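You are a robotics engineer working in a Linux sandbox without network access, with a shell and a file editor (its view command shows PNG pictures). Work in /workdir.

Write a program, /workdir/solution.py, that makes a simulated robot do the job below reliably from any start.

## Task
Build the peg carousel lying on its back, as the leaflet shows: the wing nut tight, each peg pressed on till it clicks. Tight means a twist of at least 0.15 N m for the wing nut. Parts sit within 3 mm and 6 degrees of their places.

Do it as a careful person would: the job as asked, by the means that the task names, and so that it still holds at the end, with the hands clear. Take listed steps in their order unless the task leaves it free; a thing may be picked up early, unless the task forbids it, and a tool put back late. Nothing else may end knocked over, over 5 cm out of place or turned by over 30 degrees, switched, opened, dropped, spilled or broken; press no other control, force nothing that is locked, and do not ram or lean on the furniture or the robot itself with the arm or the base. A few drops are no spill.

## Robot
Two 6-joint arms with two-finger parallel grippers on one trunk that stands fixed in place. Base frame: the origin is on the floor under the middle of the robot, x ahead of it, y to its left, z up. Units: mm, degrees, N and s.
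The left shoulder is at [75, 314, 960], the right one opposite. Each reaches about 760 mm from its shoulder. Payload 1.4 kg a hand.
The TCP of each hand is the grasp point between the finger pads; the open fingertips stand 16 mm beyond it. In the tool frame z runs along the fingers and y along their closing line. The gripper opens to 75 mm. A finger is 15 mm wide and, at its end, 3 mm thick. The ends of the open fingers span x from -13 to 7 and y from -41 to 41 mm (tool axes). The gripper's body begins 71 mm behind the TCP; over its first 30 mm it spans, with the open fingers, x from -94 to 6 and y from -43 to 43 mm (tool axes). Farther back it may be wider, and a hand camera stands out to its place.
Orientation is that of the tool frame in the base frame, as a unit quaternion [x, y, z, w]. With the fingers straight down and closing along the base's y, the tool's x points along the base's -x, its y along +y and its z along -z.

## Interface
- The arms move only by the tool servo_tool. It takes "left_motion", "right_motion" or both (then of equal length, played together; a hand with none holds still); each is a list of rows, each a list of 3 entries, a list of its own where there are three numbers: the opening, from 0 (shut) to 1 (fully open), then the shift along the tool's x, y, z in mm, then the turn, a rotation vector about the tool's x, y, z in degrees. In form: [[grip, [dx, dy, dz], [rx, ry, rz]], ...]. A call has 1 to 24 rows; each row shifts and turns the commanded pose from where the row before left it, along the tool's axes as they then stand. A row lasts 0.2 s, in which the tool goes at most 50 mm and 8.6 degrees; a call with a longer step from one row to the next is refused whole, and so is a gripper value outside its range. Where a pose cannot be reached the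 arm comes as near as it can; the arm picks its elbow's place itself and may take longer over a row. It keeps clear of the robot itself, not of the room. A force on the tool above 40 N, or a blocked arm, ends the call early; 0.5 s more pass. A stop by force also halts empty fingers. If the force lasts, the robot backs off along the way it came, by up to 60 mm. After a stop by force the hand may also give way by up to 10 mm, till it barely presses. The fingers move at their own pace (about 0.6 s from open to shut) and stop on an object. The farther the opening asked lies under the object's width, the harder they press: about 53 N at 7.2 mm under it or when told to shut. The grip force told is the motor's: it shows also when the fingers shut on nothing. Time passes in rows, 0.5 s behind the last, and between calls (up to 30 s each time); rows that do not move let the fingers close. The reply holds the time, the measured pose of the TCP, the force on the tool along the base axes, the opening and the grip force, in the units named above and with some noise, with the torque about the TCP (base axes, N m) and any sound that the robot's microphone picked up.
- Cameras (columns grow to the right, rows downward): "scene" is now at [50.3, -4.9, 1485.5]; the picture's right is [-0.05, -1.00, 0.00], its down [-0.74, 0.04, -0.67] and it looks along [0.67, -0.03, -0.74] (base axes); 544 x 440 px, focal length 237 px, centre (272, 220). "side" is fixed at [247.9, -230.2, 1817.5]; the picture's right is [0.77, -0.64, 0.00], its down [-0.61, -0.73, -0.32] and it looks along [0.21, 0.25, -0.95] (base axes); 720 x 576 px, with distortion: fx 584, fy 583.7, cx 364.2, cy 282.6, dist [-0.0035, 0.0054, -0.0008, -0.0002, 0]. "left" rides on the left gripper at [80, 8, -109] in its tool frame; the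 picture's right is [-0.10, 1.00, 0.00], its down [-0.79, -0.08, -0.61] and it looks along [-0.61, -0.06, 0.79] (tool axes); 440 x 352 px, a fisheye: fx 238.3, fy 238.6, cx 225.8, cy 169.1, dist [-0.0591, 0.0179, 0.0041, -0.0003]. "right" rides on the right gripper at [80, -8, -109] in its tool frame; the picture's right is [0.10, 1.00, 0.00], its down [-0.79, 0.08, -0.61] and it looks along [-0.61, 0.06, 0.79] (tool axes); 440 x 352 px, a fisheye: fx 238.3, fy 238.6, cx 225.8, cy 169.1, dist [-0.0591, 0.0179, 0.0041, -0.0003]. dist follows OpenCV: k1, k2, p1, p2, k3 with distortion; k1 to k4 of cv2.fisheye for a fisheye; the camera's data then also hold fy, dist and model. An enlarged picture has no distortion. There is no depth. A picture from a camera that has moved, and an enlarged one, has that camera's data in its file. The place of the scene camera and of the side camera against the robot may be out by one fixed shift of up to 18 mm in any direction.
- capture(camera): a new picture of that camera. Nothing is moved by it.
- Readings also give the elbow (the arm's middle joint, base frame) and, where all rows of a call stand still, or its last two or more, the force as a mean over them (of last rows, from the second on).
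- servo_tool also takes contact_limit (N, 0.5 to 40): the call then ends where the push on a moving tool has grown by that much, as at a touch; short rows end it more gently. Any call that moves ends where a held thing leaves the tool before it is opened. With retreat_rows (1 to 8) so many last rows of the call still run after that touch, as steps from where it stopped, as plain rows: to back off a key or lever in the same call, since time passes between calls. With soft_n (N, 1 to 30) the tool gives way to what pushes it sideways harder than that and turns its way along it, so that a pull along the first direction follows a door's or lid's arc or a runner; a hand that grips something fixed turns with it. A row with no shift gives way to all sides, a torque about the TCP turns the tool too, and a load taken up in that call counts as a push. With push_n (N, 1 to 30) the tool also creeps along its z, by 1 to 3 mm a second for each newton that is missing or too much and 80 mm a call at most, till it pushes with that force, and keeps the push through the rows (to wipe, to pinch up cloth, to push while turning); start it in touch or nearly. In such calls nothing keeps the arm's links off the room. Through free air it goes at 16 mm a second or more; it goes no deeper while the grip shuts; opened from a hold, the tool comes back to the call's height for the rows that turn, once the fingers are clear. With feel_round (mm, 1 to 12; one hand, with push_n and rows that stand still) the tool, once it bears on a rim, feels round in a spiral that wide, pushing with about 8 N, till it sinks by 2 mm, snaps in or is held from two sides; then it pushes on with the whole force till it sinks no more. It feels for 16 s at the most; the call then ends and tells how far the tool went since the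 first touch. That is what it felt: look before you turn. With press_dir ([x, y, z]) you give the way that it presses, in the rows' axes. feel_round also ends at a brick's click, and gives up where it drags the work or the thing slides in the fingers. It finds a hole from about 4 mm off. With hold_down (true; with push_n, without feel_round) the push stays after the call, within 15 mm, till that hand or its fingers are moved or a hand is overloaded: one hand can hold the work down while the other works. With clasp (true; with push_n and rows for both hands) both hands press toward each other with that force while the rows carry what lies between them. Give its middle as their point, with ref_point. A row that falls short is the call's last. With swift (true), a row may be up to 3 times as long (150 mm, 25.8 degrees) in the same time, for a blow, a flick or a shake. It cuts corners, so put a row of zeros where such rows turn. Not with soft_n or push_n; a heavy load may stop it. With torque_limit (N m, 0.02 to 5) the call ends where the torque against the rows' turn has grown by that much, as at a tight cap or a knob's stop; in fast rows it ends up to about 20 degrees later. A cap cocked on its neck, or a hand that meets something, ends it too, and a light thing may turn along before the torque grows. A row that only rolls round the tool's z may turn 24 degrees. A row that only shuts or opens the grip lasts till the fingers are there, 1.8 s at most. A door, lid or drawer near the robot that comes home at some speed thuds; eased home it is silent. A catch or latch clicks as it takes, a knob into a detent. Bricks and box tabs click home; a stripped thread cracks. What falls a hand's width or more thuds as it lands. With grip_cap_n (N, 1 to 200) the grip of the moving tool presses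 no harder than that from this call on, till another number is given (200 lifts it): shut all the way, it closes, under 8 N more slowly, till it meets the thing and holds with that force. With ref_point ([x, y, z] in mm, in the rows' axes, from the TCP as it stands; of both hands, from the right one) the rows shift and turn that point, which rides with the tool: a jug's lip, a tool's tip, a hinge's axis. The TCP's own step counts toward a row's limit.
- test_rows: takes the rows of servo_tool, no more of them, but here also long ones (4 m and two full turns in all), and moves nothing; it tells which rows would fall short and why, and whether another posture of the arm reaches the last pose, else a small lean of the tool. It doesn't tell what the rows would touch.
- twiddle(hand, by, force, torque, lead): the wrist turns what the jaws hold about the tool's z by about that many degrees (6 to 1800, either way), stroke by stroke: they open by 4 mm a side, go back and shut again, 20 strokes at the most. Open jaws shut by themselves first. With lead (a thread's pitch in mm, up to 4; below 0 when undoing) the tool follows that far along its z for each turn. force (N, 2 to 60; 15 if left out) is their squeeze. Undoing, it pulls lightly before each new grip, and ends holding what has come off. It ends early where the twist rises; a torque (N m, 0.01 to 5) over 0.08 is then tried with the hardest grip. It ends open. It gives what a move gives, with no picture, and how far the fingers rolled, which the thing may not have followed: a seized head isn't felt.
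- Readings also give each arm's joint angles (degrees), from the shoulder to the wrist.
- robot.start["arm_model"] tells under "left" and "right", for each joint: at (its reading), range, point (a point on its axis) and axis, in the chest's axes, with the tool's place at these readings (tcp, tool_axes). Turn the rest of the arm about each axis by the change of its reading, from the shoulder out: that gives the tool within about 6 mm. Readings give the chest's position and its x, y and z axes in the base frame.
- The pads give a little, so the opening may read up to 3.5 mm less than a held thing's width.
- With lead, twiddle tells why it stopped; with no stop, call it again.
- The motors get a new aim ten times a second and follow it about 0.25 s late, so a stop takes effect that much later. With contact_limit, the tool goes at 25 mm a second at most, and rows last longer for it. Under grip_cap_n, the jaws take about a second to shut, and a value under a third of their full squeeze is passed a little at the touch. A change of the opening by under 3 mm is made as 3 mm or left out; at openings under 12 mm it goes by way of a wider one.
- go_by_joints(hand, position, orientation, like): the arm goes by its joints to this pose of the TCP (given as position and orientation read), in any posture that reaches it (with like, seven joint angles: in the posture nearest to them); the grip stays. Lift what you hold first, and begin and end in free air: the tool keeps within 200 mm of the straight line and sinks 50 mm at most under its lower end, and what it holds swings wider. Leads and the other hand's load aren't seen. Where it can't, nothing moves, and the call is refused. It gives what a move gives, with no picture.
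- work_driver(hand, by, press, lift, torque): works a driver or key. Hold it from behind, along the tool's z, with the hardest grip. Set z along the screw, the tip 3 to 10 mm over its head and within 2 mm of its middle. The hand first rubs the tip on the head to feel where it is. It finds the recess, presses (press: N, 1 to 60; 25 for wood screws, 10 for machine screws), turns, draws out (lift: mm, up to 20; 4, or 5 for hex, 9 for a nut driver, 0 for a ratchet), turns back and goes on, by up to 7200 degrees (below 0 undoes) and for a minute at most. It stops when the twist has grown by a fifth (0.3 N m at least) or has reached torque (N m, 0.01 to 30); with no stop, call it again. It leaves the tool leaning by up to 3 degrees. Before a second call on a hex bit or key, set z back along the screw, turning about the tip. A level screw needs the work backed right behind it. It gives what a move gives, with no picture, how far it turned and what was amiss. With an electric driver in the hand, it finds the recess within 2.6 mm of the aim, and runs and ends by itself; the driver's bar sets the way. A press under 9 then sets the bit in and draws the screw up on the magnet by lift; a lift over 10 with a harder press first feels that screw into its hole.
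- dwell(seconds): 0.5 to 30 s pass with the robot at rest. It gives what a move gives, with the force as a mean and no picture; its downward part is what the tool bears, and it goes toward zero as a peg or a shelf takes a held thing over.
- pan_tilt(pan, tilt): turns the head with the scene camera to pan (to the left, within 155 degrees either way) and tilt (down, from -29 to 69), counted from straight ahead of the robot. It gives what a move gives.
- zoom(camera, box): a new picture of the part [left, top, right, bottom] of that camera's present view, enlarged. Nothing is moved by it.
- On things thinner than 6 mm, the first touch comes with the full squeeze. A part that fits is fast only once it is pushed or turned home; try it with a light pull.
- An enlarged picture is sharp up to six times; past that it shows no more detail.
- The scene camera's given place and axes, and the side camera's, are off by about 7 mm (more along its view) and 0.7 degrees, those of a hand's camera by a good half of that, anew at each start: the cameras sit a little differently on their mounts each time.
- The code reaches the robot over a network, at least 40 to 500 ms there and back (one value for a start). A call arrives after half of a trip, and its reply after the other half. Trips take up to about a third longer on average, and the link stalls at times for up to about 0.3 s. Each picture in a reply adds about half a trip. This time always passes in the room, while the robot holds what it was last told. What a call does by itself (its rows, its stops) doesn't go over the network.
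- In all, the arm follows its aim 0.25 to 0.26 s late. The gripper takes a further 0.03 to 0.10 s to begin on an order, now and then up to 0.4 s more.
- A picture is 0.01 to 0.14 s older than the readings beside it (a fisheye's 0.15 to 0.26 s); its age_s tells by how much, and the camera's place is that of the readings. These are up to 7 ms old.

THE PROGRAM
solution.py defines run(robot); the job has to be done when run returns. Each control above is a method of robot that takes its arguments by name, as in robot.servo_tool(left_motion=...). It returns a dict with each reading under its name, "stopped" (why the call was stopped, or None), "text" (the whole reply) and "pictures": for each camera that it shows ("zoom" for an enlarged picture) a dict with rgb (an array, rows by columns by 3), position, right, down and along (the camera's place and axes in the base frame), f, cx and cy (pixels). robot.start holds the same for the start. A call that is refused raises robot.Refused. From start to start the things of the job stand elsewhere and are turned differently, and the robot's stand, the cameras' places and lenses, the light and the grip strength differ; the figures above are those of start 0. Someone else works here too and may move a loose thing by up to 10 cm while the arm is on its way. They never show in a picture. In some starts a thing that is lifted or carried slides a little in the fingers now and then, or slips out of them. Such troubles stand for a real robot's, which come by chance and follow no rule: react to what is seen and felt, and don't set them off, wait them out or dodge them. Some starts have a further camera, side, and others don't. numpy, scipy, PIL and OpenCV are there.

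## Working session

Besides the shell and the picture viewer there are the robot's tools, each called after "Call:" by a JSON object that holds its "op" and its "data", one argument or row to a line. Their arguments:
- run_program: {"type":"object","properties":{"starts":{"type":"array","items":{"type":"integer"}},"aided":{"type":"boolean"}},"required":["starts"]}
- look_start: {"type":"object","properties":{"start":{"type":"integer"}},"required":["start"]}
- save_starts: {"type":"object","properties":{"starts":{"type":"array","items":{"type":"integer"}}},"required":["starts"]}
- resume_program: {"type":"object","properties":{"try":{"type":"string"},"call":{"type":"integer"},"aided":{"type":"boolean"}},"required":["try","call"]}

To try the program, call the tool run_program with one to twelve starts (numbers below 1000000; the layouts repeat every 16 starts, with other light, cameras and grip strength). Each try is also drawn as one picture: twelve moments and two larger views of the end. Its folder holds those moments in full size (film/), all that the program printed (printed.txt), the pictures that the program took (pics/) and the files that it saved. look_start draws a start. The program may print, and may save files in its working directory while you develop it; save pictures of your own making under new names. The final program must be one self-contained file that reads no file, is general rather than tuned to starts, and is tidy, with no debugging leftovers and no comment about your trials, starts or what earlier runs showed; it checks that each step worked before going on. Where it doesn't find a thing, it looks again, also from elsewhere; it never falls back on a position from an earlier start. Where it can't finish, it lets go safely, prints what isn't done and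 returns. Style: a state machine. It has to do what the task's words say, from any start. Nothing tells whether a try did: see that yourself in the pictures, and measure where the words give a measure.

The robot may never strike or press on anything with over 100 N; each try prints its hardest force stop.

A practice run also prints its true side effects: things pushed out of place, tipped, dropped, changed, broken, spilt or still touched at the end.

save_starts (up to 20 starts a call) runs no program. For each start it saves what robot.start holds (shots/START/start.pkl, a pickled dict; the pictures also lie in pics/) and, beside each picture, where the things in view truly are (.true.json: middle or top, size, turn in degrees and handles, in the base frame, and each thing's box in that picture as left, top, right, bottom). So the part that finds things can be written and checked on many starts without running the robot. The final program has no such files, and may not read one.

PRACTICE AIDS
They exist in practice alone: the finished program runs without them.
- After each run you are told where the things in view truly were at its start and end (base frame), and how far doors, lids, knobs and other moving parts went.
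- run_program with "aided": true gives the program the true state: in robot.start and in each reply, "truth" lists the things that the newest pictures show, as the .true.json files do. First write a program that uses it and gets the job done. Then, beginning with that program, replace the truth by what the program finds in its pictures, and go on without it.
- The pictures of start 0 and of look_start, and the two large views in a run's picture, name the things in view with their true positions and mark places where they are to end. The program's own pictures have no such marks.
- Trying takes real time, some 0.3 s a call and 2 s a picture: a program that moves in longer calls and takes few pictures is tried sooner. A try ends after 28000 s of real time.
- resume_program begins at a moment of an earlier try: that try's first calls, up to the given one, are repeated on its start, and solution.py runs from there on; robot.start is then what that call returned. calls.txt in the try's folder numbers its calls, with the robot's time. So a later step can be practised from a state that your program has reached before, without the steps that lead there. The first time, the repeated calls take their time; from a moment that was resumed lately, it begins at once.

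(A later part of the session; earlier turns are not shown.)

```bash
cd /workdir && cat src/f_hand.py src/e_kin.py; cat dev/lib.py
```

```text
# ---------------------------------------------------------------------------------------------
# One arm with its gripper and camera. Its joints are soft, stick within a band round their
# aim, and read a few degrees off; `band` and `chain` hold what has been learned about that.
# ---------------------------------------------------------------------------------------------
FULL_OPENING = 75.0
FRICTION_BAND = np.array([0.3, 1.3, 0.8, 0.6, 0.7, 0.6])
STIFFNESS = np.radians([80.0, 80.0, 80.0, 10.0, 10.0, 10.0])
MOST_LAG = np.array([6.0, 22.0, 22.0, 30.0, 14.0, 9.0])
SHOULDER = np.eye(6)[1]
PARKED = np.array([55.0, 0.0, 100.0, 80.0, 0.0, 0.0])
ZERO_DOUBT = np.array([0.4, 1.2, 1.2, 3.0, 2.0, 1.2])
ZERO_DRIFT = np.array([0.0, 0.08, 0.08, 0.15, 0.15, 0.05])
LEVEL_NOISE = np.array([0.7, 0.4, 0.4])


class Trouble(Exception):
    """A step did not go as it should."""


class Hand:
    def __init__(self, robot, side):
        self.robot, self.side = robot, side
        self.chain = self.nominal = Chain(robot.start["arm_model"][side]["point"][0])
        self.lens = robot.start["pictures"][side]
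        self.doubt = np.diag(ZERO_DOUBT ** 2)
        self.band = np.array([FRICTION_BAND, FRICTION_BAND])
        self.clicked = False
        self.note(robot.start)
        self.aim = self.read
        self.levelled_at = self.joints
        self.opening = FULL_OPENING
        self.mount = inv(self.read) @ View(self.lens).camera
        self.mount_known = self.parked = False

    def note(self, reply):
        self.reply = reply  # dbg
        self.clicked |= any(sound in (reply.get("heard") or "") for sound in ("snap", "click"))
        self.read = pose(reply[self.side + "_position"],
                         Rotation.from_quat(reply[self.side + "_orientation"]).as_matrix())
        self.joints = self.nominal.inverse(self.read)
        self.width = reply[self.side + "_width"]
        self.force = np.array(reply.get(self.side + "_mean force", reply[self.side + "_force"]))  # dbg
        self.twist = reply[self.side + "_torque"][2]
        self.angles = reply[self.side + "_joint angles"]
        return reply

    @property
    def tool(self):
        """The best estimate of where the tool truly is."""
        return self.chain.forward(self.joints)

    def send(self, targets):
        """Plays joint targets, one row each."""
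        aims = [self.aim]
        for target in targets:
            last, aim = aims[-1], self.nominal.forward(limited(target))
            count = int(row_share(last, aim) / 0.95) + 1
            aims += [blend(last, aim, share) for share in np.arange(1, count + 1) / count]
        self.parked = False
        for first in range(0, len(aims) - 1, 24):
            way = aims[first:first + 25]
            steps = [inv(a) @ b for a, b in zip(way, way[1:])]
            rows = [[self.opening / FULL_OPENING, s[:3, 3].tolist(), rotvec(s).tolist()] for s in steps]
            reply = self.note(self.robot.servo_tool(**{self.side + "_motion": rows}))
            self.aim = way[-1]
            log_call(self)  # dbg
            if reply["stopped"]:
                self.aim = self.read
                raise Trouble(reply["stopped"])
            if np.any(np.abs(self.nominal.inverse(self.aim) - self.joints) > MOST_LAG):
                self.aim = self.read
                self.reset_aim()
                raise Trouble("the arm does not follow its aim")

    def move(self, commands, pace=0.7, load=None):
        """Follows joint commands in short rows, aiming ahead of them by the friction and any load."""
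        steps = [self.joints]
        for command in commands:
            for count in itertools.count(1):
                between = np.linspace(steps[-1], command, count + 1)
                way = [self.chain.forward(q) for q in between]
                if all(row_share(a, b) < pace for a, b in zip(way, way[1:])):
                    break
            steps += list(between[1:])
        lead, targets = np.zeros(6), []
        for last, step in zip(steps, steps[1:]):
            lead = np.clip(lead + 4 * (step - last), -FRICTION_BAND, FRICTION_BAND)
            targets.append(step + lead + (self.give(step, *load) if load else 0))
        self.send(targets + [targets[-1], targets[-1] - lead])

    def nudge(self, step):
        """Turns joints by small angles with a pulse that just overcomes their friction."""
        start, which = self.joints, (np.int32(step > 0), np.arange(6))
        pulse = start + step + np.sign(step) * self.band[which]
        self.send([pulse, pulse, start + step])
        short = np.sign(step) * (start + step - self.joints)
        self.band[which] = np.clip(self.band[which] + 0.5 * short, 0.3 * FRICTION_BAND, 2.2 * FRICTION_BAND)

    def steer(self, goal, tolerance, point=(0, 0, 0)):
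        """Brings a point of the tool close to its goal, the last bit with the wrist alone.

        What is left is an error in the direction in which the shoulder moves the point."""
        for _ in range(14):
            error = self.chain.inverse(goal) - self.joints
            levers = self.chain.levers(self.joints, point)[:3]
            miss = apply(goal, point) - apply(self.tool, point)
            step = error * (np.abs(error) > (np.inf,) * 5 + (0.4 + tolerance / 2,))
            lower, step[3], step[4] = np.linalg.solve(levers[:, FINE_JOINTS], miss - levers @ step)
            lean = np.hypot((error - step)[1:4].sum() - lower, (error - step)[4])
            trace("  steer", miss, lower, lean, step[3:])  # dbg
            if lean > 0.8 + tolerance / 2 or abs(lower) > 0.22 + tolerance / 20:
                step = error * (np.abs(error) > (0.15, 0.15, 0.2, 0.3, 0.3, 0.4))
            elif np.linalg.norm(levers @ step) > tolerance or step[5]:
                step[3:5] *= np.linalg.norm(levers * step, axis=0)[3:5] > tolerance / 2
            else:
                break
            self.nudge(step)

    def relax(self):
        """Aims at where the joints are, so that the tool neither presses nor pulls."""
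        self.send([self.joints])

    def give(self, joints, point, force):
        """How far the joints must be aimed past their places for a point of the tool to exert this force."""
        return force @ self.chain.levers(joints, point)[:3] / np.radians(1000) / STIFFNESS

    def pressing(self, T, point, force):
        """The pose to aim at for a point of the tool to press down with this force."""
        joints = self.chain.inverse(T)
        return self.chain.forward(joints + self.give(joints, point, -force * UP))

    def grip(self, opening):
        self.opening = min(opening, FULL_OPENING)
        self.send([self.nominal.inverse(self.aim)] * 2)

    def line(self, *goals):
        """Joint commands for straight moves through these poses."""
        commands = []
        for start, goal in zip((self.tool,) + goals, goals):
            count = int(row_share(start, goal) / 0.6) + 1
            commands += [self.chain.inverse(blend(start, goal, share)) for share in np.arange(1, count + 1) / count]
        return commands

    def raised(self, T, height):
        return self.chain.within_reach(shifted(T, UP * max(0.0, height - T[2, 3])))

    def rise(self, height):
        """Joint commands that go straight up, the fingers leaning only as late as the reach demands."""
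        start = self.tool
        return self.line(*(self.raised(start, z) for z in np.linspace(start[2, 3], max(height, start[2, 3]), 4)))

    def route(self, goal, height):
        """Joint commands that go up to a height, across by the joints, and down to the goal."""
        commands = self.rise(height)
        down = [self.chain.inverse(self.raised(goal, z)) for z in np.linspace(max(height, goal[2, 3]), goal[2, 3], 4)]
        for q in np.linspace(commands[-1], down[0], int(np.abs(down[0] - commands[-1]).max() / 15) + 2)[1:]:
            commands.append(self.chain.inverse(self.raised(self.chain.forward(q), height)))
        return commands + down[1:]

    def reset_aim(self):
        """Makes the commanded pose known again, which drifts over many rows. For free air only."""
        place = self.read
        self.note(self.robot.go_by_joints(hand=self.side, position=place[:3, 3].tolist(),
                                          orientation=Rotation.from_matrix(place[:3, :3]).as_quat().tolist(),
                                          like=list(self.angles)))
        self.aim = place
        trace("reset", self.joints - self.nominal.inverse(place), self.reply["clock"])  # dbg

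    def park(self, height):
        """Moves the hand out of the head's view, open unless it holds something."""
        if not self.parked:
            self.opening = FULL_OPENING * bool(self.opening)
            self.move(self.route(self.chain.forward(PARKED * (np.sign(self.chain.base[1]), 1, 1, 1, 1, 1)), height))
            self.parked = True

    def look(self, points):
        """An enlarged picture that holds these points."""
        camera = self.tool @ self.mount
        reply = self.robot.zoom(camera=self.side, box=zoom_box(self.lens, apply(inv(camera), points)))
        view = View(reply["pictures"]["zoom"], camera)
        view.screens = [(PALM, self.tool)] + [(finger, self.tool @ pose((0, side * self.width / 2, 0)))
                                              for side, finger in FINGERS.items()]
        return view

    def find_fingers(self):
        """Corrects the camera's place on the hand by where its picture shows the open fingers."""
        view = self.look(apply(self.tool, [(6, y, z) for y in (-55, 55) for z in (30, -45)]))
        view.screens = []
        fit = fit_shape(view, OPEN_FINGERS, self.tool, (4, 4, 4, 0.3, 0.3, 0.3), reaches=(30, 20, 12, 8, 5, 3))
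        if fit.good(0.6):
            self.mount, self.mount_known = inv(fit.T) @ view.camera, fit.share > 0.8
        trace("mount", self.mount[:3, 3], fit.share)  # dbg

    def level_by(self, fit, z):
        """Learns the joints' zero errors from a fitted part that is known to stand upright at height z."""
        seen = inv(self.tool) @ fit.T

        def misfit(zero):
            T = Chain(self.nominal.base, zero).forward(self.joints) @ seen
            return np.r_[T[2, 3] - z, np.degrees(T[:2, 2])]

        R = fit.T[:3, :3]
        pick = np.zeros((3, 6))
        pick[0, :3], pick[1, 3:], pick[2, 3:] = R[2], R[1], -R[0]
        noise = 3 * pick @ fit.spread @ pick.T + np.diag(LEVEL_NOISE ** 2)
        moved = min(np.abs(self.joints - self.levelled_at).max() / 40, 1.0)
        self.doubt += np.diag(ZERO_DRIFT ** 2) * moved
        zero = self.chain.zero
        J = np.array([misfit(zero + step) - misfit(zero) for step in np.eye(6)]).T
        gain = self.doubt @ J.T @ np.linalg.inv(J @ self.doubt @ J.T + noise)
        self.chain = Chain(self.nominal.base, zero - gain @ misfit(zero))
        self.doubt = (np.eye(6) - gain @ J) @ self.doubt
        self.levelled_at = self.joints
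        return self.tool @ seen


def row_share(a, b):
    """How much of the longest row of servo_tool the step from pose a to pose b takes."""
    step = inv(a) @ b
    turn = np.degrees(np.arccos(np.clip((np.trace(step[:3, :3]) - 1) / 2, -1, 1)))
    return max(np.linalg.norm(step[:3, 3]) / 50, turn / 8.6)


# ---------------------------------------------------------------------------------------------
# Kinematics. Joints: swing, shoulder, elbow, wrist pitch, wrist yaw, roll
# ---------------------------------------------------------------------------------------------
SHOULDER_Z, SHOULDER_OUT, UPPER_ARM, FOREARM, WRIST_LINK = 960.0, 20.0, 263.9, 252.3, 74.0
WRIST_TO_TCP = np.array([44.1, 0.0, 166.3])
JOINT_LOW = np.array([-140.0, -88.0, 9.0, -74.2, -88.0, -118.0])
JOINT_HIGH = np.array([140.0, 118.0, 161.0, 101.7, 88.0, 118.0])
WORKING_POSTURE = np.array([0.0, 47.5, 64.0, 68.5, 0.0, 0.0])
FINE_JOINTS = [1, 3, 4]


class Chain:
    """An arm whose joints read short by `zero`. At the working posture the TCP's place reads true even so."""

    def __init__(self, shoulder, zero=np.zeros(6)):
        self.base, self.zero = np.array([shoulder[0], shoulder[1], SHOULDER_Z]), zero
        self.base = self.base + (self.forward(WORKING_POSTURE - zero) - self.forward(WORKING_POSTURE))[:3, 3]

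    def forward(self, q):
        q = q + self.zero
        a = np.radians(np.cumsum(q[1:4]))
        links = np.array([UPPER_ARM, FOREARM, WRIST_LINK])
        swing = about(2, q[0])
        R = swing @ about(1, q[1:4].sum()) @ about(0, q[4]) @ about(2, q[5])
        wrist = self.base + swing @ (SHOULDER_OUT + links @ np.sin(a), 0, links @ np.cos(a))
        return pose(wrist + R @ WRIST_TO_TCP, R)

    def inverse(self, T):
        """The joint angles for a pose; the elbow comes out negative where it is out of reach."""
        x, y, z = T[:3, 3] - T[:3, :3] @ WRIST_TO_TCP - self.base
        swing = np.degrees(np.arctan2(y, x))
        R = about(2, -swing) @ T[:3, :3]
        pitch = np.arctan2(R[0, 2], R[2, 2]) % (2 * np.pi)
        out = np.hypot(x, y) - SHOULDER_OUT - WRIST_LINK * np.sin(pitch)
        up = z - WRIST_LINK * np.cos(pitch)
        cosine = (out ** 2 + up ** 2 - UPPER_ARM ** 2 - FOREARM ** 2) / (2 * UPPER_ARM * FOREARM)
        elbow = np.arccos(max(cosine, -1)) if cosine <= 1 else -np.arccosh(cosine)
        shoulder = np.arctan2(out, up) - np.arctan2(FOREARM * np.sin(elbow), UPPER_ARM + FOREARM * np.cos(elbow))
        return np.r_[swing, np.degrees([shoulder, elbow, pitch - shoulder - elbow,
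                                        np.arcsin(np.clip(-R[1, 2], -1, 1)), np.arctan2(R[1, 0], R[1, 1])])] - self.zero

    def levers(self, q, point):
        """For a degree of each joint: how a point of the tool shifts, and how the tool turns."""
        T = self.forward(q)
        moved = [self.forward(q + 0.1 * step) for step in np.eye(6)]
        return np.array([np.r_[apply(M, point) - apply(T, point), rotvec(M @ inv(T))] for M in moved]).T / 0.1

    def reaching(self, q, place):
        """These joint angles, with shoulder and wrist alone turned so that the TCP comes to this place."""
        for _ in range(3):
            miss = place - self.forward(q)[:3, 3]
            q = q + np.linalg.solve(self.levers(q, (0, 0, 0))[:3, FINE_JOINTS], miss) @ np.eye(6)[FINE_JOINTS]
        return q

    def short_of(self, T, distance):
        """The pose backed off from T with the elbow kept, whose moving makes an outstretched arm swing wide."""
        return self.forward(self.reaching(self.inverse(T), backed_off(T, distance)[:3, 3]))

    def margin(self, T, joints=slice(None)):
        """How many degrees the tightest joint has to spare at this pose."""
        q = self.inverse(T)
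        return np.minimum(q - JOINT_LOW, JOINT_HIGH - q)[joints].min()

    def within_reach(self, T, margin=8.0):
        """The pose itself, or else the same place with the fingers leaning outward as far as needed."""
        outward = unit((T[:3, 3] - self.base) * (1, 1, 0))
        options = [pose(T[:3, 3], rot(np.cross(outward, UP) * lean) @ T[:3, :3]) for lean in range(0, 70, 3)]
        return max(options, key=lambda option: min(self.margin(option, slice(1, 4)), margin))


def limited(q):
    """Joint angles within their ranges; an arm stretched too far draws in without sinking."""
    bend = max(0.0, JOINT_LOW[2] + 1 - q[2]) * np.array([0, -0.49, 1, -0.51, 0, 0])
    return np.clip(q + bend, JOINT_LOW + 1, JOINT_HIGH - 1)


import glob as _g
import pickle,json,time,os,sys,traceback
from PIL import Image
for _f in sorted(_g.glob('/workdir/src/[a-y]_*.py')): exec(compile(open(_f).read(),_f,'exec'))
np.set_printoptions(precision=1,suppress=True,linewidth=200,legacy='1.25')
def load(f):
    p=json.load(open(f[:-4]+'.json')); p['rgb']=np.array(Image.open(f).convert('RGB')); return View(p)
def draw(v,items,scale=1.5,others=()):
    im=cv2.resize(v.rgb,None,fx=scale,fy=scale,interpolation=cv2.INTER_CUBIC).clip(0,255).astype(np.uint8)
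    for sh,T in items:
        e=Edges(v,sh,T,[o for o in list(items)+list(others) if o[1] is not T],most=300)
        if not len(e.point): continue
        px,t,a=e.locate(v,T); tg,_,s=e.search(v,T,3)
        ok=(np.linalg.norm(tg-px,axis=1)<1.3)&(s>0.1)
        for p,o in zip(px,ok):
            cv2.circle(im,tuple((((p+0.5)*scale-0.5)*16).astype(int)),10,(0,0,255) if o else (255,0,0),-1,cv2.LINE_AA,4)
    return im
def save(ims,f,cols=2):
    h=max(i.shape[0] for i in ims);w=max(i.shape[1] for i in ims)
    M=np.zeros((h*((len(ims)+cols-1)//cols),w*cols,3),np.uint8)
    for k,i in enumerate(ims): M[k//cols*h:k//cols*h+i.shape[0],k%cols*w:k%cols*w+i.shape[1]]=i
    Image.fromarray(M).save(f)
DBG={'n':0,'calls':[],'log':None,'clock':0,'robot':None}
def trace(*a):
    s=' '.join(f'{x:.2f}' if isinstance(x,(float,np.floating)) else str(x) for x in a)
    if DBG['log'] is None: print(s); return
    DBG['log'].write(f"[{DBG['robot'].n}] {s}\n"); DBG['log'].flush()
def unload(L): return [(s2,T@T2) for s,T in L for s2,T2 in getattr(s,'things',[(s,np.eye(4))])]
def show(v,items,tag='',others=(),index=False):
    if DBG['log'] is None: return
    n=DBG['robot'].n
    pickle.dump(dict(pic=DBG['robot'].pics,camera=v.camera,screens=[T for s,T in v.screens],tag=tag,items=[(NAMES[id(getattr(s,'bare',s))],T) for s,T in items],others=[(NAMES[id(s)],T) for s,T in unload(others)+[x for i in items for x in unload([i])[1:]]],
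        f=v.f,centre=v.centre,rgb=cv2.imencode('.png',v.rgb.astype(np.uint8))[1]),open(next(f for k in range(99) for f in [f'dbg_{n:04d}_{k}.pkl'] if not os.path.exists(f)),'wb'))
SHAPES=dict(hub=HUB,arm=ARM,disc=DISC,nut=NUT,peg=PEG,f0=list(FALLEN)[0].shape,f1=list(FALLEN)[1].shape); NAMES={id(v):k for k,v in SHAPES.items()}
def unshow(f):
    d=pickle.load(open(f,'rb')); C=d['camera']
    v=View(dict(rgb=cv2.imdecode(d['rgb'],1),f=d['f'],cx=d['centre'][0]+0.5,cy=d['centre'][1]+0.5,position=C[:3,3],right=C[:3,0],down=C[:3,1],along=C[:3,2]))
    v.screens=list(zip([PALM,FINGERS[-1],FINGERS[1]],d['screens']))
    return v,[(SHAPES[n],T) for n,T in d['items']],[(SHAPES[n],T) for n,T in d['others']],d['tag']
def log_call(h):
    r=h.reply
    DBG['calls'].append((DBG['robot'].n,h.side,h.joints,h.nominal.inverse(h.aim),np.array(r.get(h.side+'_mean force',h.force)),np.array(r[h.side+'_torque']),h.width,h.chain.zero))
    extra={k:v for k,v in r.items() if not k.startswith(('left','right','chest','head','clock','text','pictures','truth','stops so','stopped'))}
    known=('left','right','chest','head','clock','stops so')
    lines=[l for l in r['text'].split('\n') if not l.startswith(known)]
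    if lines or extra: trace('   !!',lines,extra)
class Spy:
    def __init__(s,robot):
        s.r=robot; s.n=0; s.pics=0; s.Refused=robot.Refused; s.start=dict(robot.start)
        if 'arm_model' not in s.start or 'left' not in s.start.get('pictures',{}):
            s.start['arm_model']=pickle.load(open('/workdir/shots/0/start.pkl','rb'))['arm_model']
            s.start['pictures']={c:robot.capture(camera=c)['pictures'][c] for c in ('left','right','scene')}; s.n=3
    def __getattr__(s,k):
        def f(**kw):
            s.n+=1; r=getattr(s.r,k)(**kw)
            if r.get('truth'): DBG['truth']=r['truth']
            return r
        return f
def debug_run(robot,fn):
    DBG['robot']=Spy(robot); DBG['log']=open('log.txt','w'); t=time.time()
    try: fn(DBG['robot'])
    finally:
        pickle.dump(DBG['calls'],open('calls.pkl','wb')); print('real %.0f s, cpu %.0f s'%(time.time()-t,time.process_time()))

KINDS={k:v for k,v in globals().items() if isinstance(v,(Kind,Shape))}; KINDS.update({f'F{i}':k for i,k in enumerate(FALLEN)}); KINDS.update({f'FS{i}':k.shape for i,k in enumerate(FALLEN)})
class _P(pickle.Pickler):
    def persistent_id(s,o):
        if isinstance(o,Spy): return 'robot'
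        for k,v in KINDS.items():
            if o is v: return k
        if isinstance(o,dict) and 'rgb' in o and 'dist' in o: return ('lens',{k:v for k,v in o.items() if k!='rgb'},o['rgb'].shape)
        if isinstance(o,dict) and 'pictures' in o: return ('reply',)
class _U(pickle.Unpickler):
    def persistent_load(s,k):
        if k=='robot': return DBG['robot']
        if isinstance(k,tuple): return dict(k[1],rgb=np.zeros(k[2],np.uint8)) if k[0]=='lens' else {}
        return KINDS[k]
def checkpoint(job,state):
    if DBG['log'] is None: return
    _P(open(f"ck_{DBG['robot'].n:04d}.pkl",'wb')).dump((job,state.__name__))
    pickle.dump(DBG['calls'],open('calls.pkl','wb'))
    swings()
    stop=DBG.get('stop')
    if stop and stop(job,state.__name__): raise SystemExit
def dev_run(robot,resume=None,stop=None,state=None,fix=None):
    DBG['stop']=stop; DBG['log']=open('log.txt','w'); t=time.time()
    if resume:
        DBG['robot']=spy=Spy.__new__(Spy); spy.r=robot; spy.pics=0; spy.Refused=robot.Refused; spy.start=robot.start; spy.n=resume[1]
        job,name=_U(open(_g.glob(f'/workdir/runs/{resume[0]}*/ck_{resume[1]:04d}.pkl')[0],'rb')).load()
    else:
        DBG['robot']=Spy(robot); job=Job(DBG['robot']); name='survey'
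    try:
        if fix: fix(job)
        DBG['state']=getattr(job,state or name); job.run()
    except SystemExit: pass
    except Exception: traceback.print_exc(limit=-3)
    finally:
        pickle.dump(DBG['calls'],open('calls.pkl','wb')); print('real %.0f s, cpu %.0f s'%(time.time()-t,time.process_time()))

def true_poses():
    T=DBG.get('truth') or []
    if isinstance(T,dict): T=T.get('things',[t for v in T.values() if isinstance(v,dict) for t in v.get('things',[])])
    out=[]
    for t in T:
        c=np.array(t['centre']); n=t['name']
        if n=='carousel hub': out.append((HUB,flat(*(c-37*heading(t['yaw']+90))[:2],740,t['yaw']+60),t))
        elif n=='carousel arm': out.append((ARM,flat(*c,t['yaw'])@pose((-48.75,0,-14)),t))
        elif n in('locking disc','wing nut','swivel peg'):
            sh={'locking disc':DISC,'wing nut':NUT,'swivel peg':PEG}[n]; out.append((sh,flat(*c,t['yaw'])@pose(-sh.middle),t))
    return out
def true_offset(job):
    P=true_poses(); st=job.step; me=job.hand.tool@job.held
    held=[p for p in P if p[0] is st.kind.shape]
    if not held: return ''
    h=min(held,key=lambda p:np.linalg.norm((p[1]-me)[:3,3])-2*min(p[1][2,3]-745,10))
    if st.carrier: seats=[T@pose((96,0,ARM_TOP)) for s,T,t in P if s is ARM]
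    else: seats=[T@st.seat for s,T,t in P if s is HUB]
    if not seats: return ''
    seat=min(seats,key=lambda T:apart(T,h[1]))
    return f"TRUE {job.seat[:3,:3].T@(h[1]-seat)[:3,3]} tilt {h[2]['tilt']}"


def swings():
    P=true_poses(); hubs=[T for s,T,t in P if s is HUB]
    if not hubs: return
    H=hubs[0]; out={}
    for s,T,t in P:
        if s is ARM and apart(T,H)<26 and T[2,3]<743:
            y=yaw_of(inv(H)@T); k=int(round(y/60))*60; out[k%360]=y-k
    line='SWING hub %.0f %.0f %.0f | '%(H[0,3],H[1,3],yaw_of(H))+' '.join('%3.0f'%out[k] if k in out else '  .' for k in SLOT_ORDER)+' | nut '+' '.join('%.0f z%.0f'%(yaw_of(inv(H)@T),T[2,3]) for s,T,t in P if s is NUT and apart(T,H)<6)
    if line!=DBG.get('swing'): trace(line)
    DBG['swing']=line


def peek(job,part,tag):
    hand=job.hand; v=hand.look(part.kind.shape.around(part.T,22)); show(v,[],tag)
    me=apply(part.T,part.kind.shape.middle)
    t=min((t for s,T,t in true_poses() if s is ARM),key=lambda t:np.linalg.norm(np.array(t['centre'])-me))
    trace(tag,'tip',apply(inv(part.T) @ hand.tool, (0, 0, FINGER_TIP)),'F',hand.force,'true',t['centre'],t['yaw'],t['tilt'])
```

Call:
{"op": "resume_program", "data": {
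  "try": "065_start205",
  "call": 540,
  "aided": true
}}

```text
start 205: the program ran to its end; ended at 1660 s after 319 calls; force stops 0; side effects: none; picture: runs/073_start205/film.png
truly, at the start (base frame, mm): carousel hub middle [436.0, 59.0, 761.0], turned 0.0 degrees; carousel arm middle [316.0, 343.0, 758.0], turned -92.0 degrees; carousel arm middle [359.0, 341.0, 758.0], turned -92.0 degrees; carousel arm middle [402.0, 340.0, 758.0], turned -92.0 degrees; carousel arm middle [445.0, 338.0, 758.0], turned -92.0 degrees; carousel arm middle [488.0, 336.0, 758.0], turned -92.0 degrees; carousel arm middle [531.0, 334.0, 758.0], turned -92.0 degrees; locking disc middle [524.0, -212.0, 749.0], turned -93.0 degrees; swivel peg middle [366.0, -177.0, 781.0], turned -93.0 degrees; swivel peg middle [362.0, -252.0, 781.0], turned -93.0 degrees; swivel peg middle [357.0, -327.0, 781.0], turned -93.0 degrees; swivel peg middle [436.0, -181.0, 781.0], turned -93.0 degrees; swivel peg middle [431.0, -256.0, 781.0], turned -93.0 degrees; swivel peg middle [427.0, -331.0, 781.0], turned -93.0 degrees; wing nut middle [518.0, -316.0, 755.0], turned -93.0 degrees; peg tray middle [446.0, -257.0, 746.0], turned -93.0 degrees
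truly, at the end (base frame, mm): carousel hub middle [343.0, -101.0, 761.0], turned 170.0 degrees; carousel arm middle [396.0, -13.0, 754.0], turned 47.0 degrees; carousel arm middle [374.0, -130.0, 754.0], turned -69.0 degrees; carousel arm middle [328.0, 1.0, 754.0], turned 107.0 degrees; carousel arm middle [417.0, -78.0, 754.0], turned -12.0 degrees; carousel arm middle [306.0, -118.0, 754.0], turned -128.0 degrees; carousel arm middle [282.0, -50.0, 754.0], turned 167.0 degrees; locking disc middle [646.0, -306.0, 749.0], turned -112.0 degrees; swivel peg middle [507.0, -223.0, 781.0], turned -112.0 degrees; swivel peg middle [479.0, -293.0, 781.0], turned -112.0 degrees; swivel peg middle [451.0, -362.0, 781.0], turned -112.0 degrees; swivel peg middle [572.0, -250.0, 781.0], turned -111.0 degrees; swivel peg middle [544.0, -320.0, 781.0], turned -112.0 degrees; swivel peg middle [515.0, -389.0, 781.0], turned -112.0 degrees; wing nut middle [606.0, -404.0, 755.0], turned -112.0 degrees; peg tray middle [558.0, -325.0, 746.0], turned -112.0 degrees
fetch: a part is not where it was seen before
real 334 s, cpu 80 s
```

```bash
cd /workdir && grep -v "  steer" runs/073_start205/log.txt | cut -c1-200 | head -120
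```

```text
[3] STATE survey
[5] mount [  81.8    9.2 -111. ] 0.92
[7] mount [  76.4   -8.3 -101.4] 0.96
[13] hub 1.45 0.75 432 [3.7 0.  0.5] [ 0.2 -0.4  0.5]
[14] seated [(1, 0.92), (1, 0.93), (1, 0.87), (1, 0.87), (1, 0.34), (0, 0.2), (0, 0.26), (0, 0.37), (0, 0.24), (0, 0.1), (0, 0.15), (0, 0.18), (0, 0.12), (0, 0.0)]
[14] swings [nan nan nan nan nan nan]
[14] spot 2 [(0.72, 0), (0.73, 0), (0.76, 0), (0.79, 0), (0.82, 0), (0.83, 0), (0.85, 0), (0.9, 0), (0.93, 0), (0.94, 0)]
[14] spot 3 [(0.93, 0)]
[14] spot 1 [(0.9, 0)]
[14] spot 4 [(0.7, 2), (0.73, 2), (0.75, 2), (0.91, 1)]
[14] STATE plan
[14] SWING hub 350 -69 -99 |   3   3   1  -4   .   . | nut 
[14] plan arm [inf] [355.4 -71.7] -99.51 site [366.  78.] 952.85 edge 232.00
[14] STATE locate
[17] reset [-0.1 -0.  -0.   0.  -0.  -0.1] 1066.90
[19] sight 0.55 814 raw [ -7.7 -14.5   5.3] now [2.1 1.9] 0.60 zero [ 0.   0.6  0.6  2.4 -2.1  0.1]
[19] STATE shift_hub
[19] shift left [357.5 -69.7] -98.92 to [519. -15.] -103.92 grasp [  7.9 -19.   44.5]
[21] reset [ 0. -0.  0. -0.  0.  0.] 1075.00
[22] sight 0.60 705 raw [-1.6 -0.9  0.5] now [-1.4 -0.4] -0.28 zero [ 0.   0.3  0.6  2.7 -2.1  0.1]
[26] descent hub 78.21 [ 3.  -0.1 -0.1] [ 0.8  0.3 -0.4] [ 0.1 -0.   0.2  0.4  0.3  0.1]
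[27] grasp error [0.5 0.1 0.5] [ 0.1 -0.2  0. ]
[28] width 6.80
[33] sight 0.61 719 raw [ 0.6 -1.1 -0. ] now [ 0.7 -1.1] -0.00 zero [ 0.   0.3  0.6  2.7 -2.1  0.1]
[33] hub off target [ 0.9 -0. ] -0.70
[33] STATE plan
[33] SWING hub 511 -15 -105 |  -3  -3   1   3   .   . | nut 
[33] plan arm [1.2] [518.8 -15.9] -104.61 site [519. -15.] 3.17 edge 234.11
[33] STATE fetch
[33] STATE stand_up
[33] STATE rearrange
[35] reset [-0. -0.  0. -0. -0. -0.] 1104.20
[36] sight 0.94 298 raw [-6.1  2.3  5.5] now [-4.2  0.9] -0.59 zero [ 0.   1.2  0.4  1.9 -1.5  0.9]
[36] grasp fallen arm [455.4 386.5] 0.00 35.30 [0. 0. 0.]
[38] sight 0.92 273 raw [-0.9  1.1  3.2] now [0.1 0.2] -0.30 zero [ 0.   1.5  0.7  1.3 -1.1  1.6]
[40] descent fallen arm 90.26 [ 0.4 -2.4  0.3] [ 0.4 -0.1  0.2] [ 0.  -0.   0.2  0.3 -0.1  0. ]
[42] grasp error [-0.3 -0.6  0.6] [-0.  -0.2 -0. ]
[43] width 13.00
[43] STATE put_back
[43] put back [455.4 386.6] -96.36 at [349.2 260.6] 27.00 [  3.4  36.8  95.1  44.7   1.1 -25.1]
[50] STATE survey
[57] hub 1.48 0.78 499 [ 2.   0.3 -0.3] [ 0.4 -0.5  0.1]
[58] seated [(1, 0.93), (1, 0.9), (1, 0.91), (1, 0.91), (0, 0.39), (0, 0.19), (0, 0.26), (0, 0.37), (0, 0.13), (0, 0.07), (0, 0.21), (0, 0.07), (0, 0.08), (0, 0.04)]
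[58] swings [nan nan nan nan nan nan]
[58] spot 2 [(0.78, 0), (0.79, 0), (0.8, 0), (0.82, 0), (0.91, 0), (0.92, 0), (0.93, 0), (0.94, 0)]
[58] spot 3 [(0.92, 0)]
[58] spot 1 [(0.89, 0)]
[58] spot 4 [(0.91, 1), (0.93, 0)]
[58] STATE plan
[58] plan arm [1.8] [517.8 -16. ] -104.88 site [369. -33.] 1310.85 edge 232.00
[58] STATE locate
[61] reset [-0. -0.  0.  0. -0. -0.] 1161.30
[63] sight 0.72 767 raw [-1.4 -1.4 -0.6] now [-1.3 -1.7] -1.33 zero [ 0.   1.5  0.5  1.3 -1.1  1.7]
[63] STATE shift_hub
[63] shift left [516.5 -17.8] -106.22 to [369. -33.] -121.22 grasp [  5.2 -19.5  29.7]
[65] reset [-0.1  0.2 -0.3  0.2 -0.1 -0. ] 1169.00
[66] sight 0.60 740 raw [ 1.4 -1.6 -0.4] now [ 1.7 -1.2] 0.02 zero [ 0.   1.4  0.5  1.4 -1.4  1.4]
[68] descent hub 32.63 [ 2.2 -0.7 -0.6] [ 0.6 -0.  -0.2] [ 0.1 -0.1  0.1  0.4 -0.1 -0. ]
[70] grasp error [ 0.3 -0.1 -0. ] [ 0.5 -0.3 -0.3]
[71] width 6.80
[76] sight 0.63 729 raw [ 1.5 -0.4  1.1] now [2.4 1. ] 0.31 zero [ 0.   1.2  0.6  1.7 -1.7  1.1]
[76] hub off target [-4.4  6. ] 0.10
[76] STATE plan
[76] SWING hub 371 -28 -120 |   1   2   0  -3   .   . | nut 
[76] plan arm [0.] [376.4 -32.3] -121.12 site [369. -36.] 49.43 edge 230.71
[76] STATE fetch
[79] reset [-0.1 -0.4  0.6 -0.2 -0.   0.1] 1201.70
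[81] TROUBLE a part is not where it was seen before
[81] STATE recover
[82] TRUTH [('carousel hub', [371.0, -65.0, 761.0], 180.0, 0), ('carousel arm', [508.0, 65.0, 747.0], 58.0, 90), ('carousel arm', [407.0, -88.0, 754.0], -59.0, 0), ('carousel arm', [339.0, 33.0, 754.0
[82] STATE survey
[90] hub 1.52 0.82 483 [ 1.9  0.8 -0.7] [ 0.8 -0.4 -0.2]
[91] seated [(1, 0.91), (1, 0.9), (1, 0.93), (1, 0.89), (0, 0.14), (0, 0.26), (0, 0.27), (0, 0.42), (0, 0.12), (0, 0.18), (0, 0.34), (0, 0.13), (0, 0.1), (0, 0.0)]
[91] swings [nan nan nan nan nan nan]
[91] spot 2 [(0.77, 0), (0.79, 0), (0.79, 0), (0.8, 0), (0.82, 0), (0.82, 0), (0.93, 0), (0.93, 0), (0.94, 0)]
[91] spot 3 [(1.0, 0)]
[91] spot 1 [(0.88, 0)]
[91] spot 4 [(0.87, 1), (0.89, 2)]
[91] STATE plan
[91] plan arm [0.] [375.8 -30.1] -120.19 site [354. -72.] 320.80 edge 230.00
[91] STATE locate
[94] reset [-0.1  0.  -0.  -0.1 -0.  -0.1] 1238.30
[96] sight 0.69 684 raw [ 2.7 -1.4  0.4] now [ 3.4 -1. ] -0.55 zero [ 0.   1.2  0.7  1.6 -1.9  0.9]
[96] STATE shift_hub
[96] shift left [379.1 -31. ] -120.73 to [357. -72.] -130.73 grasp [0. 0. 0.]
[98] reset [-0. -0.  0. -0. -0. -0.] 1245.00
[99] sight 0.61 733 raw [-1.6  0.6  0.2] now [-1.1  0.9] 0.13 zero [ 0.   1.2  0.8  1.6 -2.1  0.7]
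[101] descent hub 62.11 [-1.3  0.5 -2.1] [-0.3 -0.1  0.1] [-0.1 -0.3  0.1 -0.1  0.  -0.1]
[103] grasp error [-0.9  0.2 -1. ] [-0.3  0.1  0. ]
[104] width 6.80
[109] sight 0.63 731 raw [ 1.3 -1.   1.2] now [ 1.7 -0.8] -0.79 zero [ 0.   1.3  0.9  1.4 -2.1  0.6]
[109] hub off target [-3.3  0.4] -1.13
[109] STATE plan
[109] SWING hub 353 -67 -132 |   3   2  -3  -3   .   . | nut 
[109] plan arm [0.] [359.4 -69.8] -131.86 site [357. -72.] 21.24 edge 233.36
[109] STATE fetch
[109] STATE stand_up
[109] STATE rearrange
[111] reset [ 0.1  0.  -0.2  0.1  0.   0.1] 1272.00
[112] sight 0.86 311 raw [-3.8  0.3 -5. ] now [-4.5 -0.8] 0.22 zero [ 0.   0.8  0.7  1.7 -1.9  0.8]
[112] grasp fallen arm [474.3  27. ] 0.00 35.30 [  0.   0. 180.]
[114] sight 0.85 299 raw [-0.7  0.6 -3.3] now [-0.5  0.1] 0.10 zero [ 0.   0.3  1.   1.5 -1.8  0.7]
[116] descent fallen arm 46.35 [ 0.4  0.4 -3. ] [-0.3 -0.1  0. ] [ 0.  -0.5  0.2  0.   0.  -0. ]
[117] grasp error [ 0.8  0.4 -2.5] [-0.3 -0.  -0.1]
[118] width 13.00
[118] STATE put_back
[118] put back [473.9  27.1] 58.07 at [429.4 415.4] -123.00 [ 18.5  35.1  96.9  45.1   1.8 -39.3]
[126] STATE survey
[133] hub 1.51 0.84 477 [ 3.   2.2 -0.3] [ 0.5 -0.4 -1.4]
[134] seated [(1, 0.92), (1, 0.88), (1, 0.93), (1, 0.87), (0, 0.17), (0, 0.22), (0, 0.29), (0, 0.43), (0, 0.14), (0, 0.17), (0, 0.23), (0, 0.15), (0, 0.0), (0, 0.0)]
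[134] swings [nan nan nan nan nan nan]
[134] spot 2 [(0.81, 0), (0.81, 0), (0.81, 0), (0.82, 0), (0.93, 0), (0.94, 0)]
[134] spot 3 [(0.93, 0)]
[134] spot 1 [(0.93, 0)]
[134] spot 4 [(0.89, 1), (0.9, 2)]
[134] STATE plan
[134] plan arm [0.] [357.7 -69.7] -131.45 site [372.  -9.] 35.47 edge 232.00
[134] STATE locate
[137] reset [-0.  0. -0.  0. -0. -0.] 1331.80
[139] sight 0.57 823 raw [ 1.4 -0.8  1.4] now [2.2 1.4] -0.40 zero [ 0.   0.2  1.4  1.7 -1.8  0.8]
```

View /workdir/runs/073_start205/film.png

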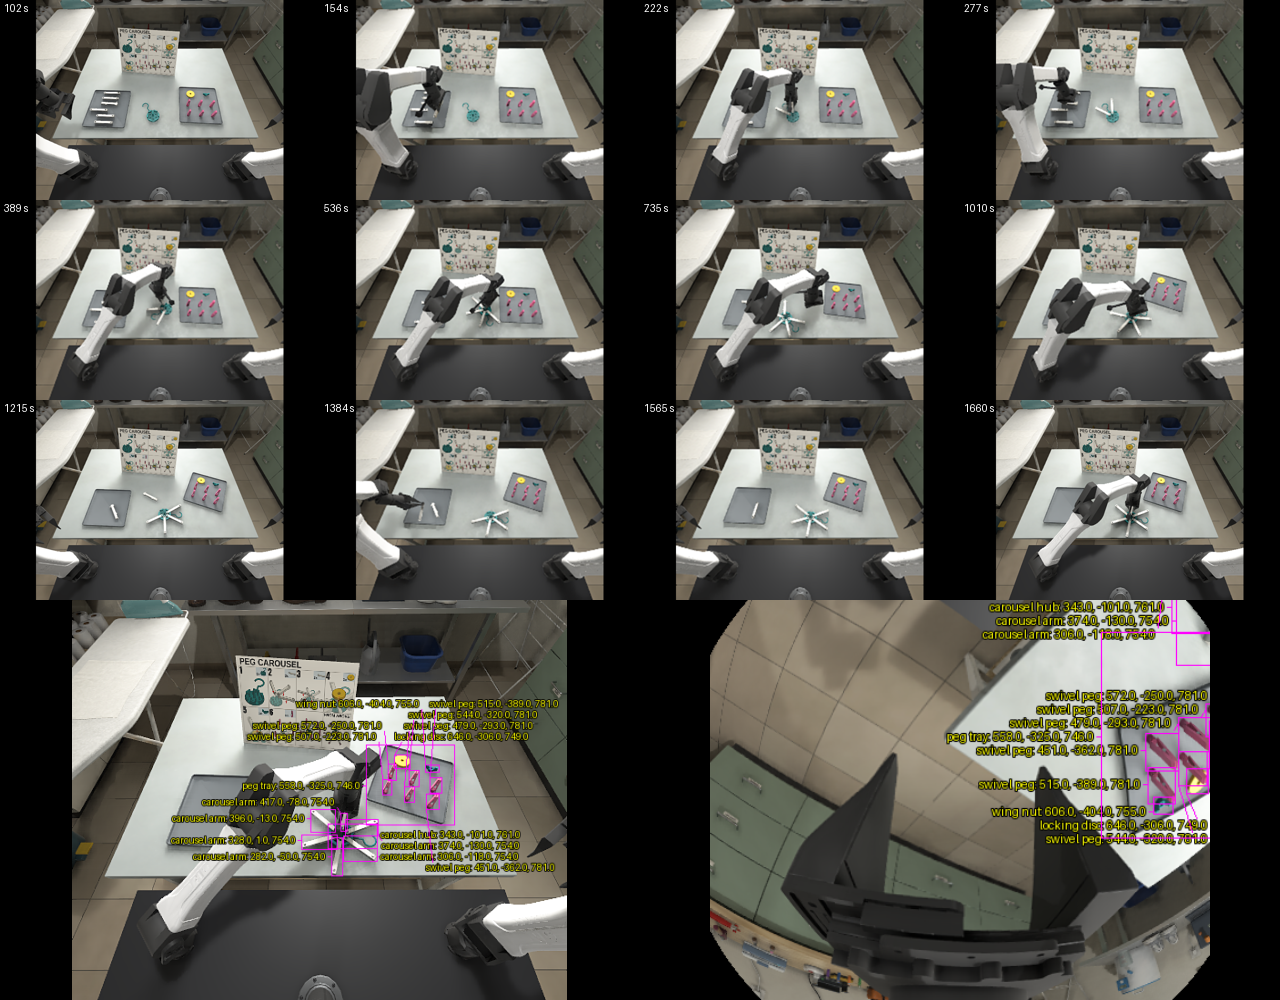

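```bash
cd /workdir && grep -v "  steer" runs/073_start205/log.txt | cut -c1-190 | sed -n 120,300p | grep -v "reset\|measure off\|landing\|held \|hub fit\|spot [123]\|swings\|seated"
```

```text
[139] sight 0.57 823 raw [ 1.4 -0.8  1.4] now [2.2 1.4] -0.40 zero [ 0.   0.2  1.4  1.7 -1.8  0.8]
[139] STATE fetch
[139] STATE stand_up
[143] sight 0.90 371 raw [-0.5 -5.6 -2.9] now [-0.5 -5.1] -0.86 zero [ 0.   0.7  1.4  1.1 -1.7  0.8]
[143] grasp fallen arm [434.2 405.6] 4.00 29.00 [ 31.3 -31.3  86. ]
[146] sight 0.92 377 raw [-5.8  4.2  3.4] now [-4.6  5.1] 1.42 zero [ 0.   0.9  0.5  2.1 -1.6  0.6]
[150] descent fallen arm 138.04 [-1.1 -0.6 -1.6] [0.1 0.5 0.2] [-0.2 -0.7 -0.   0.8 -0.2 -0.1]
[164] grasp error [-3.5  2.   0.3] [ 0.  -0.4  0.2]
[165] width 5.30
[165] STATE put_back
[165] put back [429.6 410.7] -122.18 at [347.6 314.2] 27.00 [ 32.9  42.3  98.8  40.1  39.4 -83.1]
[175] STATE survey
[183] hub 1.52 0.79 476 [2.7 1.  1. ] [ 0.4 -0.3 -1.6]
[184] spot 4 [(0.89, 1), (0.92, 0)]
[184] STATE plan
[184] plan arm [0.] [359.1 -70.7] -131.59 site [372.  -9.] 37.61 edge 234.00
[184] STATE locate
[189] sight 0.56 823 raw [-1.   1.7  0.5] now [-0.4  2.2] -0.14 zero [ 0.   0.9  0.6  2.  -1.7  0.6]
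[189] STATE fetch
[193] sight 0.97 253 raw [-8.1  4.3  0.7] now [-7.6  4.5] -0.17 zero [ 0.   0.9  0.5  1.9 -1.8  0.4]
[193] grasp arm [347.4 317.1] 0.80 35.80 [ 0. -8.  0.]
[195] sight 0.93 260 raw [-0.1  0.   0.2] now [ 0.2 -0. ] 0.03 zero [ 0.   0.7  0.6  1.7 -1.5  0.4]
[199] descent arm 109.03 [2.8 1.2 0.7] [-0.8  0.4  0.2] [ 0.   0.3 -0.1  0.6 -0.1  0. ]
[201] grasp error [0.7 0.1 1.2] [-0.1  0.2  0. ]
[202] width 13.00
[202] STATE carry
[203] STATE look_down
[207] STATE align
[220] STATE insert
[221] entered [-0.2  3.4  5.2] [-1.8  1.   1.6]
[224] force [ 0.1 -1.8  2. ]
[224] STATE release
[224] SWING hub 350 -65 -130 |   1   1  -3  -3  -2   . | nut 
[228] released 0.85 240 [-0.1 -0.1 -0.2] [-0.9 -0.9 -1. ]
[228] STATE plan
[228] plan arm [0.8] [353.6 -67.3] -130.21 site [369.  -9.] 34.41 edge 229.87
[228] STATE fetch
[228] STATE stand_up
[232] sight 0.93 377 raw [  7.6 -11.4  -6.9] now [  8.2 -13.2] 3.43 zero [ 0.   1.2  0.8  1.5 -1.1 -0.8]
[232] grasp fallen arm [369.5 241.2] 4.00 29.00 [-31.3 -31.3 -86. ]
[234] sight 0.88 368 raw [-5.6  6.4  0.3] now [-5.7  6.5] -2.18 zero [ 0.   1.3  0.8  1.3 -1.2 -0.7]
[236] descent fallen arm 108.39 [-3.  -0.4 -0.6] [-0.1 -0.5  0.1] [-0.1 -0.3  0.   0.2  0.5 -0.1]
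[250] grasp error [-3.6 -0.6  0. ] [ 0.2 -0.1  0.1]
[251] width 5.60
[251] STATE put_back
[251] put back [363.9 247.7] 29.47 at [351.2 292.6] -3.00 [-22.8  51.4  80.2  59.8 -34.2  66.2]
[260] STATE survey
[268] hub 1.45 0.79 427 [2.6 0.9 1.3] [ 0.5 -0.1 -0.5]
[269] spot 4 [(0.98, 0)]
[269] STATE plan
[269] plan arm [0.8] [357.  -66.5] -130.48 site [372.  -9.] 33.74 edge 232.00
[269] STATE locate
[274] sight 0.62 681 raw [-2.4 -0.9  0.8] now [-1.2 -0.1] 1.25 zero [ 0.   1.3  1.   1.2 -1.4 -0.7]
[274] STATE fetch
[277] sight 0.98 250 raw [-6.7  2.8  2.7] now [-6.4  2.7] 0.44 zero [ 0.   1.1  1.1  1.  -1.4 -0.8]
[277] grasp arm [349.  290.8] 0.80 35.80 [ 0. -8.  0.]
[280] sight 0.97 264 raw [-1.3 -0.   3.4] now [-1.  -0.1] -0.02 zero [ 0.   0.8  1.2  0.9 -1.4 -0.8]
[283] descent arm 108.25 [ 2.4 -0.   0.4] [-0.   0.3 -0.1] [-0.   0.1  0.1  0.3 -0.   0.1]
[284] grasp error [ 0.7 -0.1  0.6] [-0.   0.3  0.1]
[285] width 13.00
[285] STATE carry
[286] STATE look_down
[290] STATE align
[311] STATE insert
[312] entered [-2.9  0.3  5.8] [-2.8  3.1  0.9]
[315] force [ 2.7 -2.8  1.6]
[315] STATE release
[315] SWING hub 349 -65 -130 |   1   2  -3  -3  -3  -2 | nut 
[319] released 0.87 246 [-0.4 -0.5  1.6] [-0.8  1.3 -0.8]
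[319] STATE plan
```

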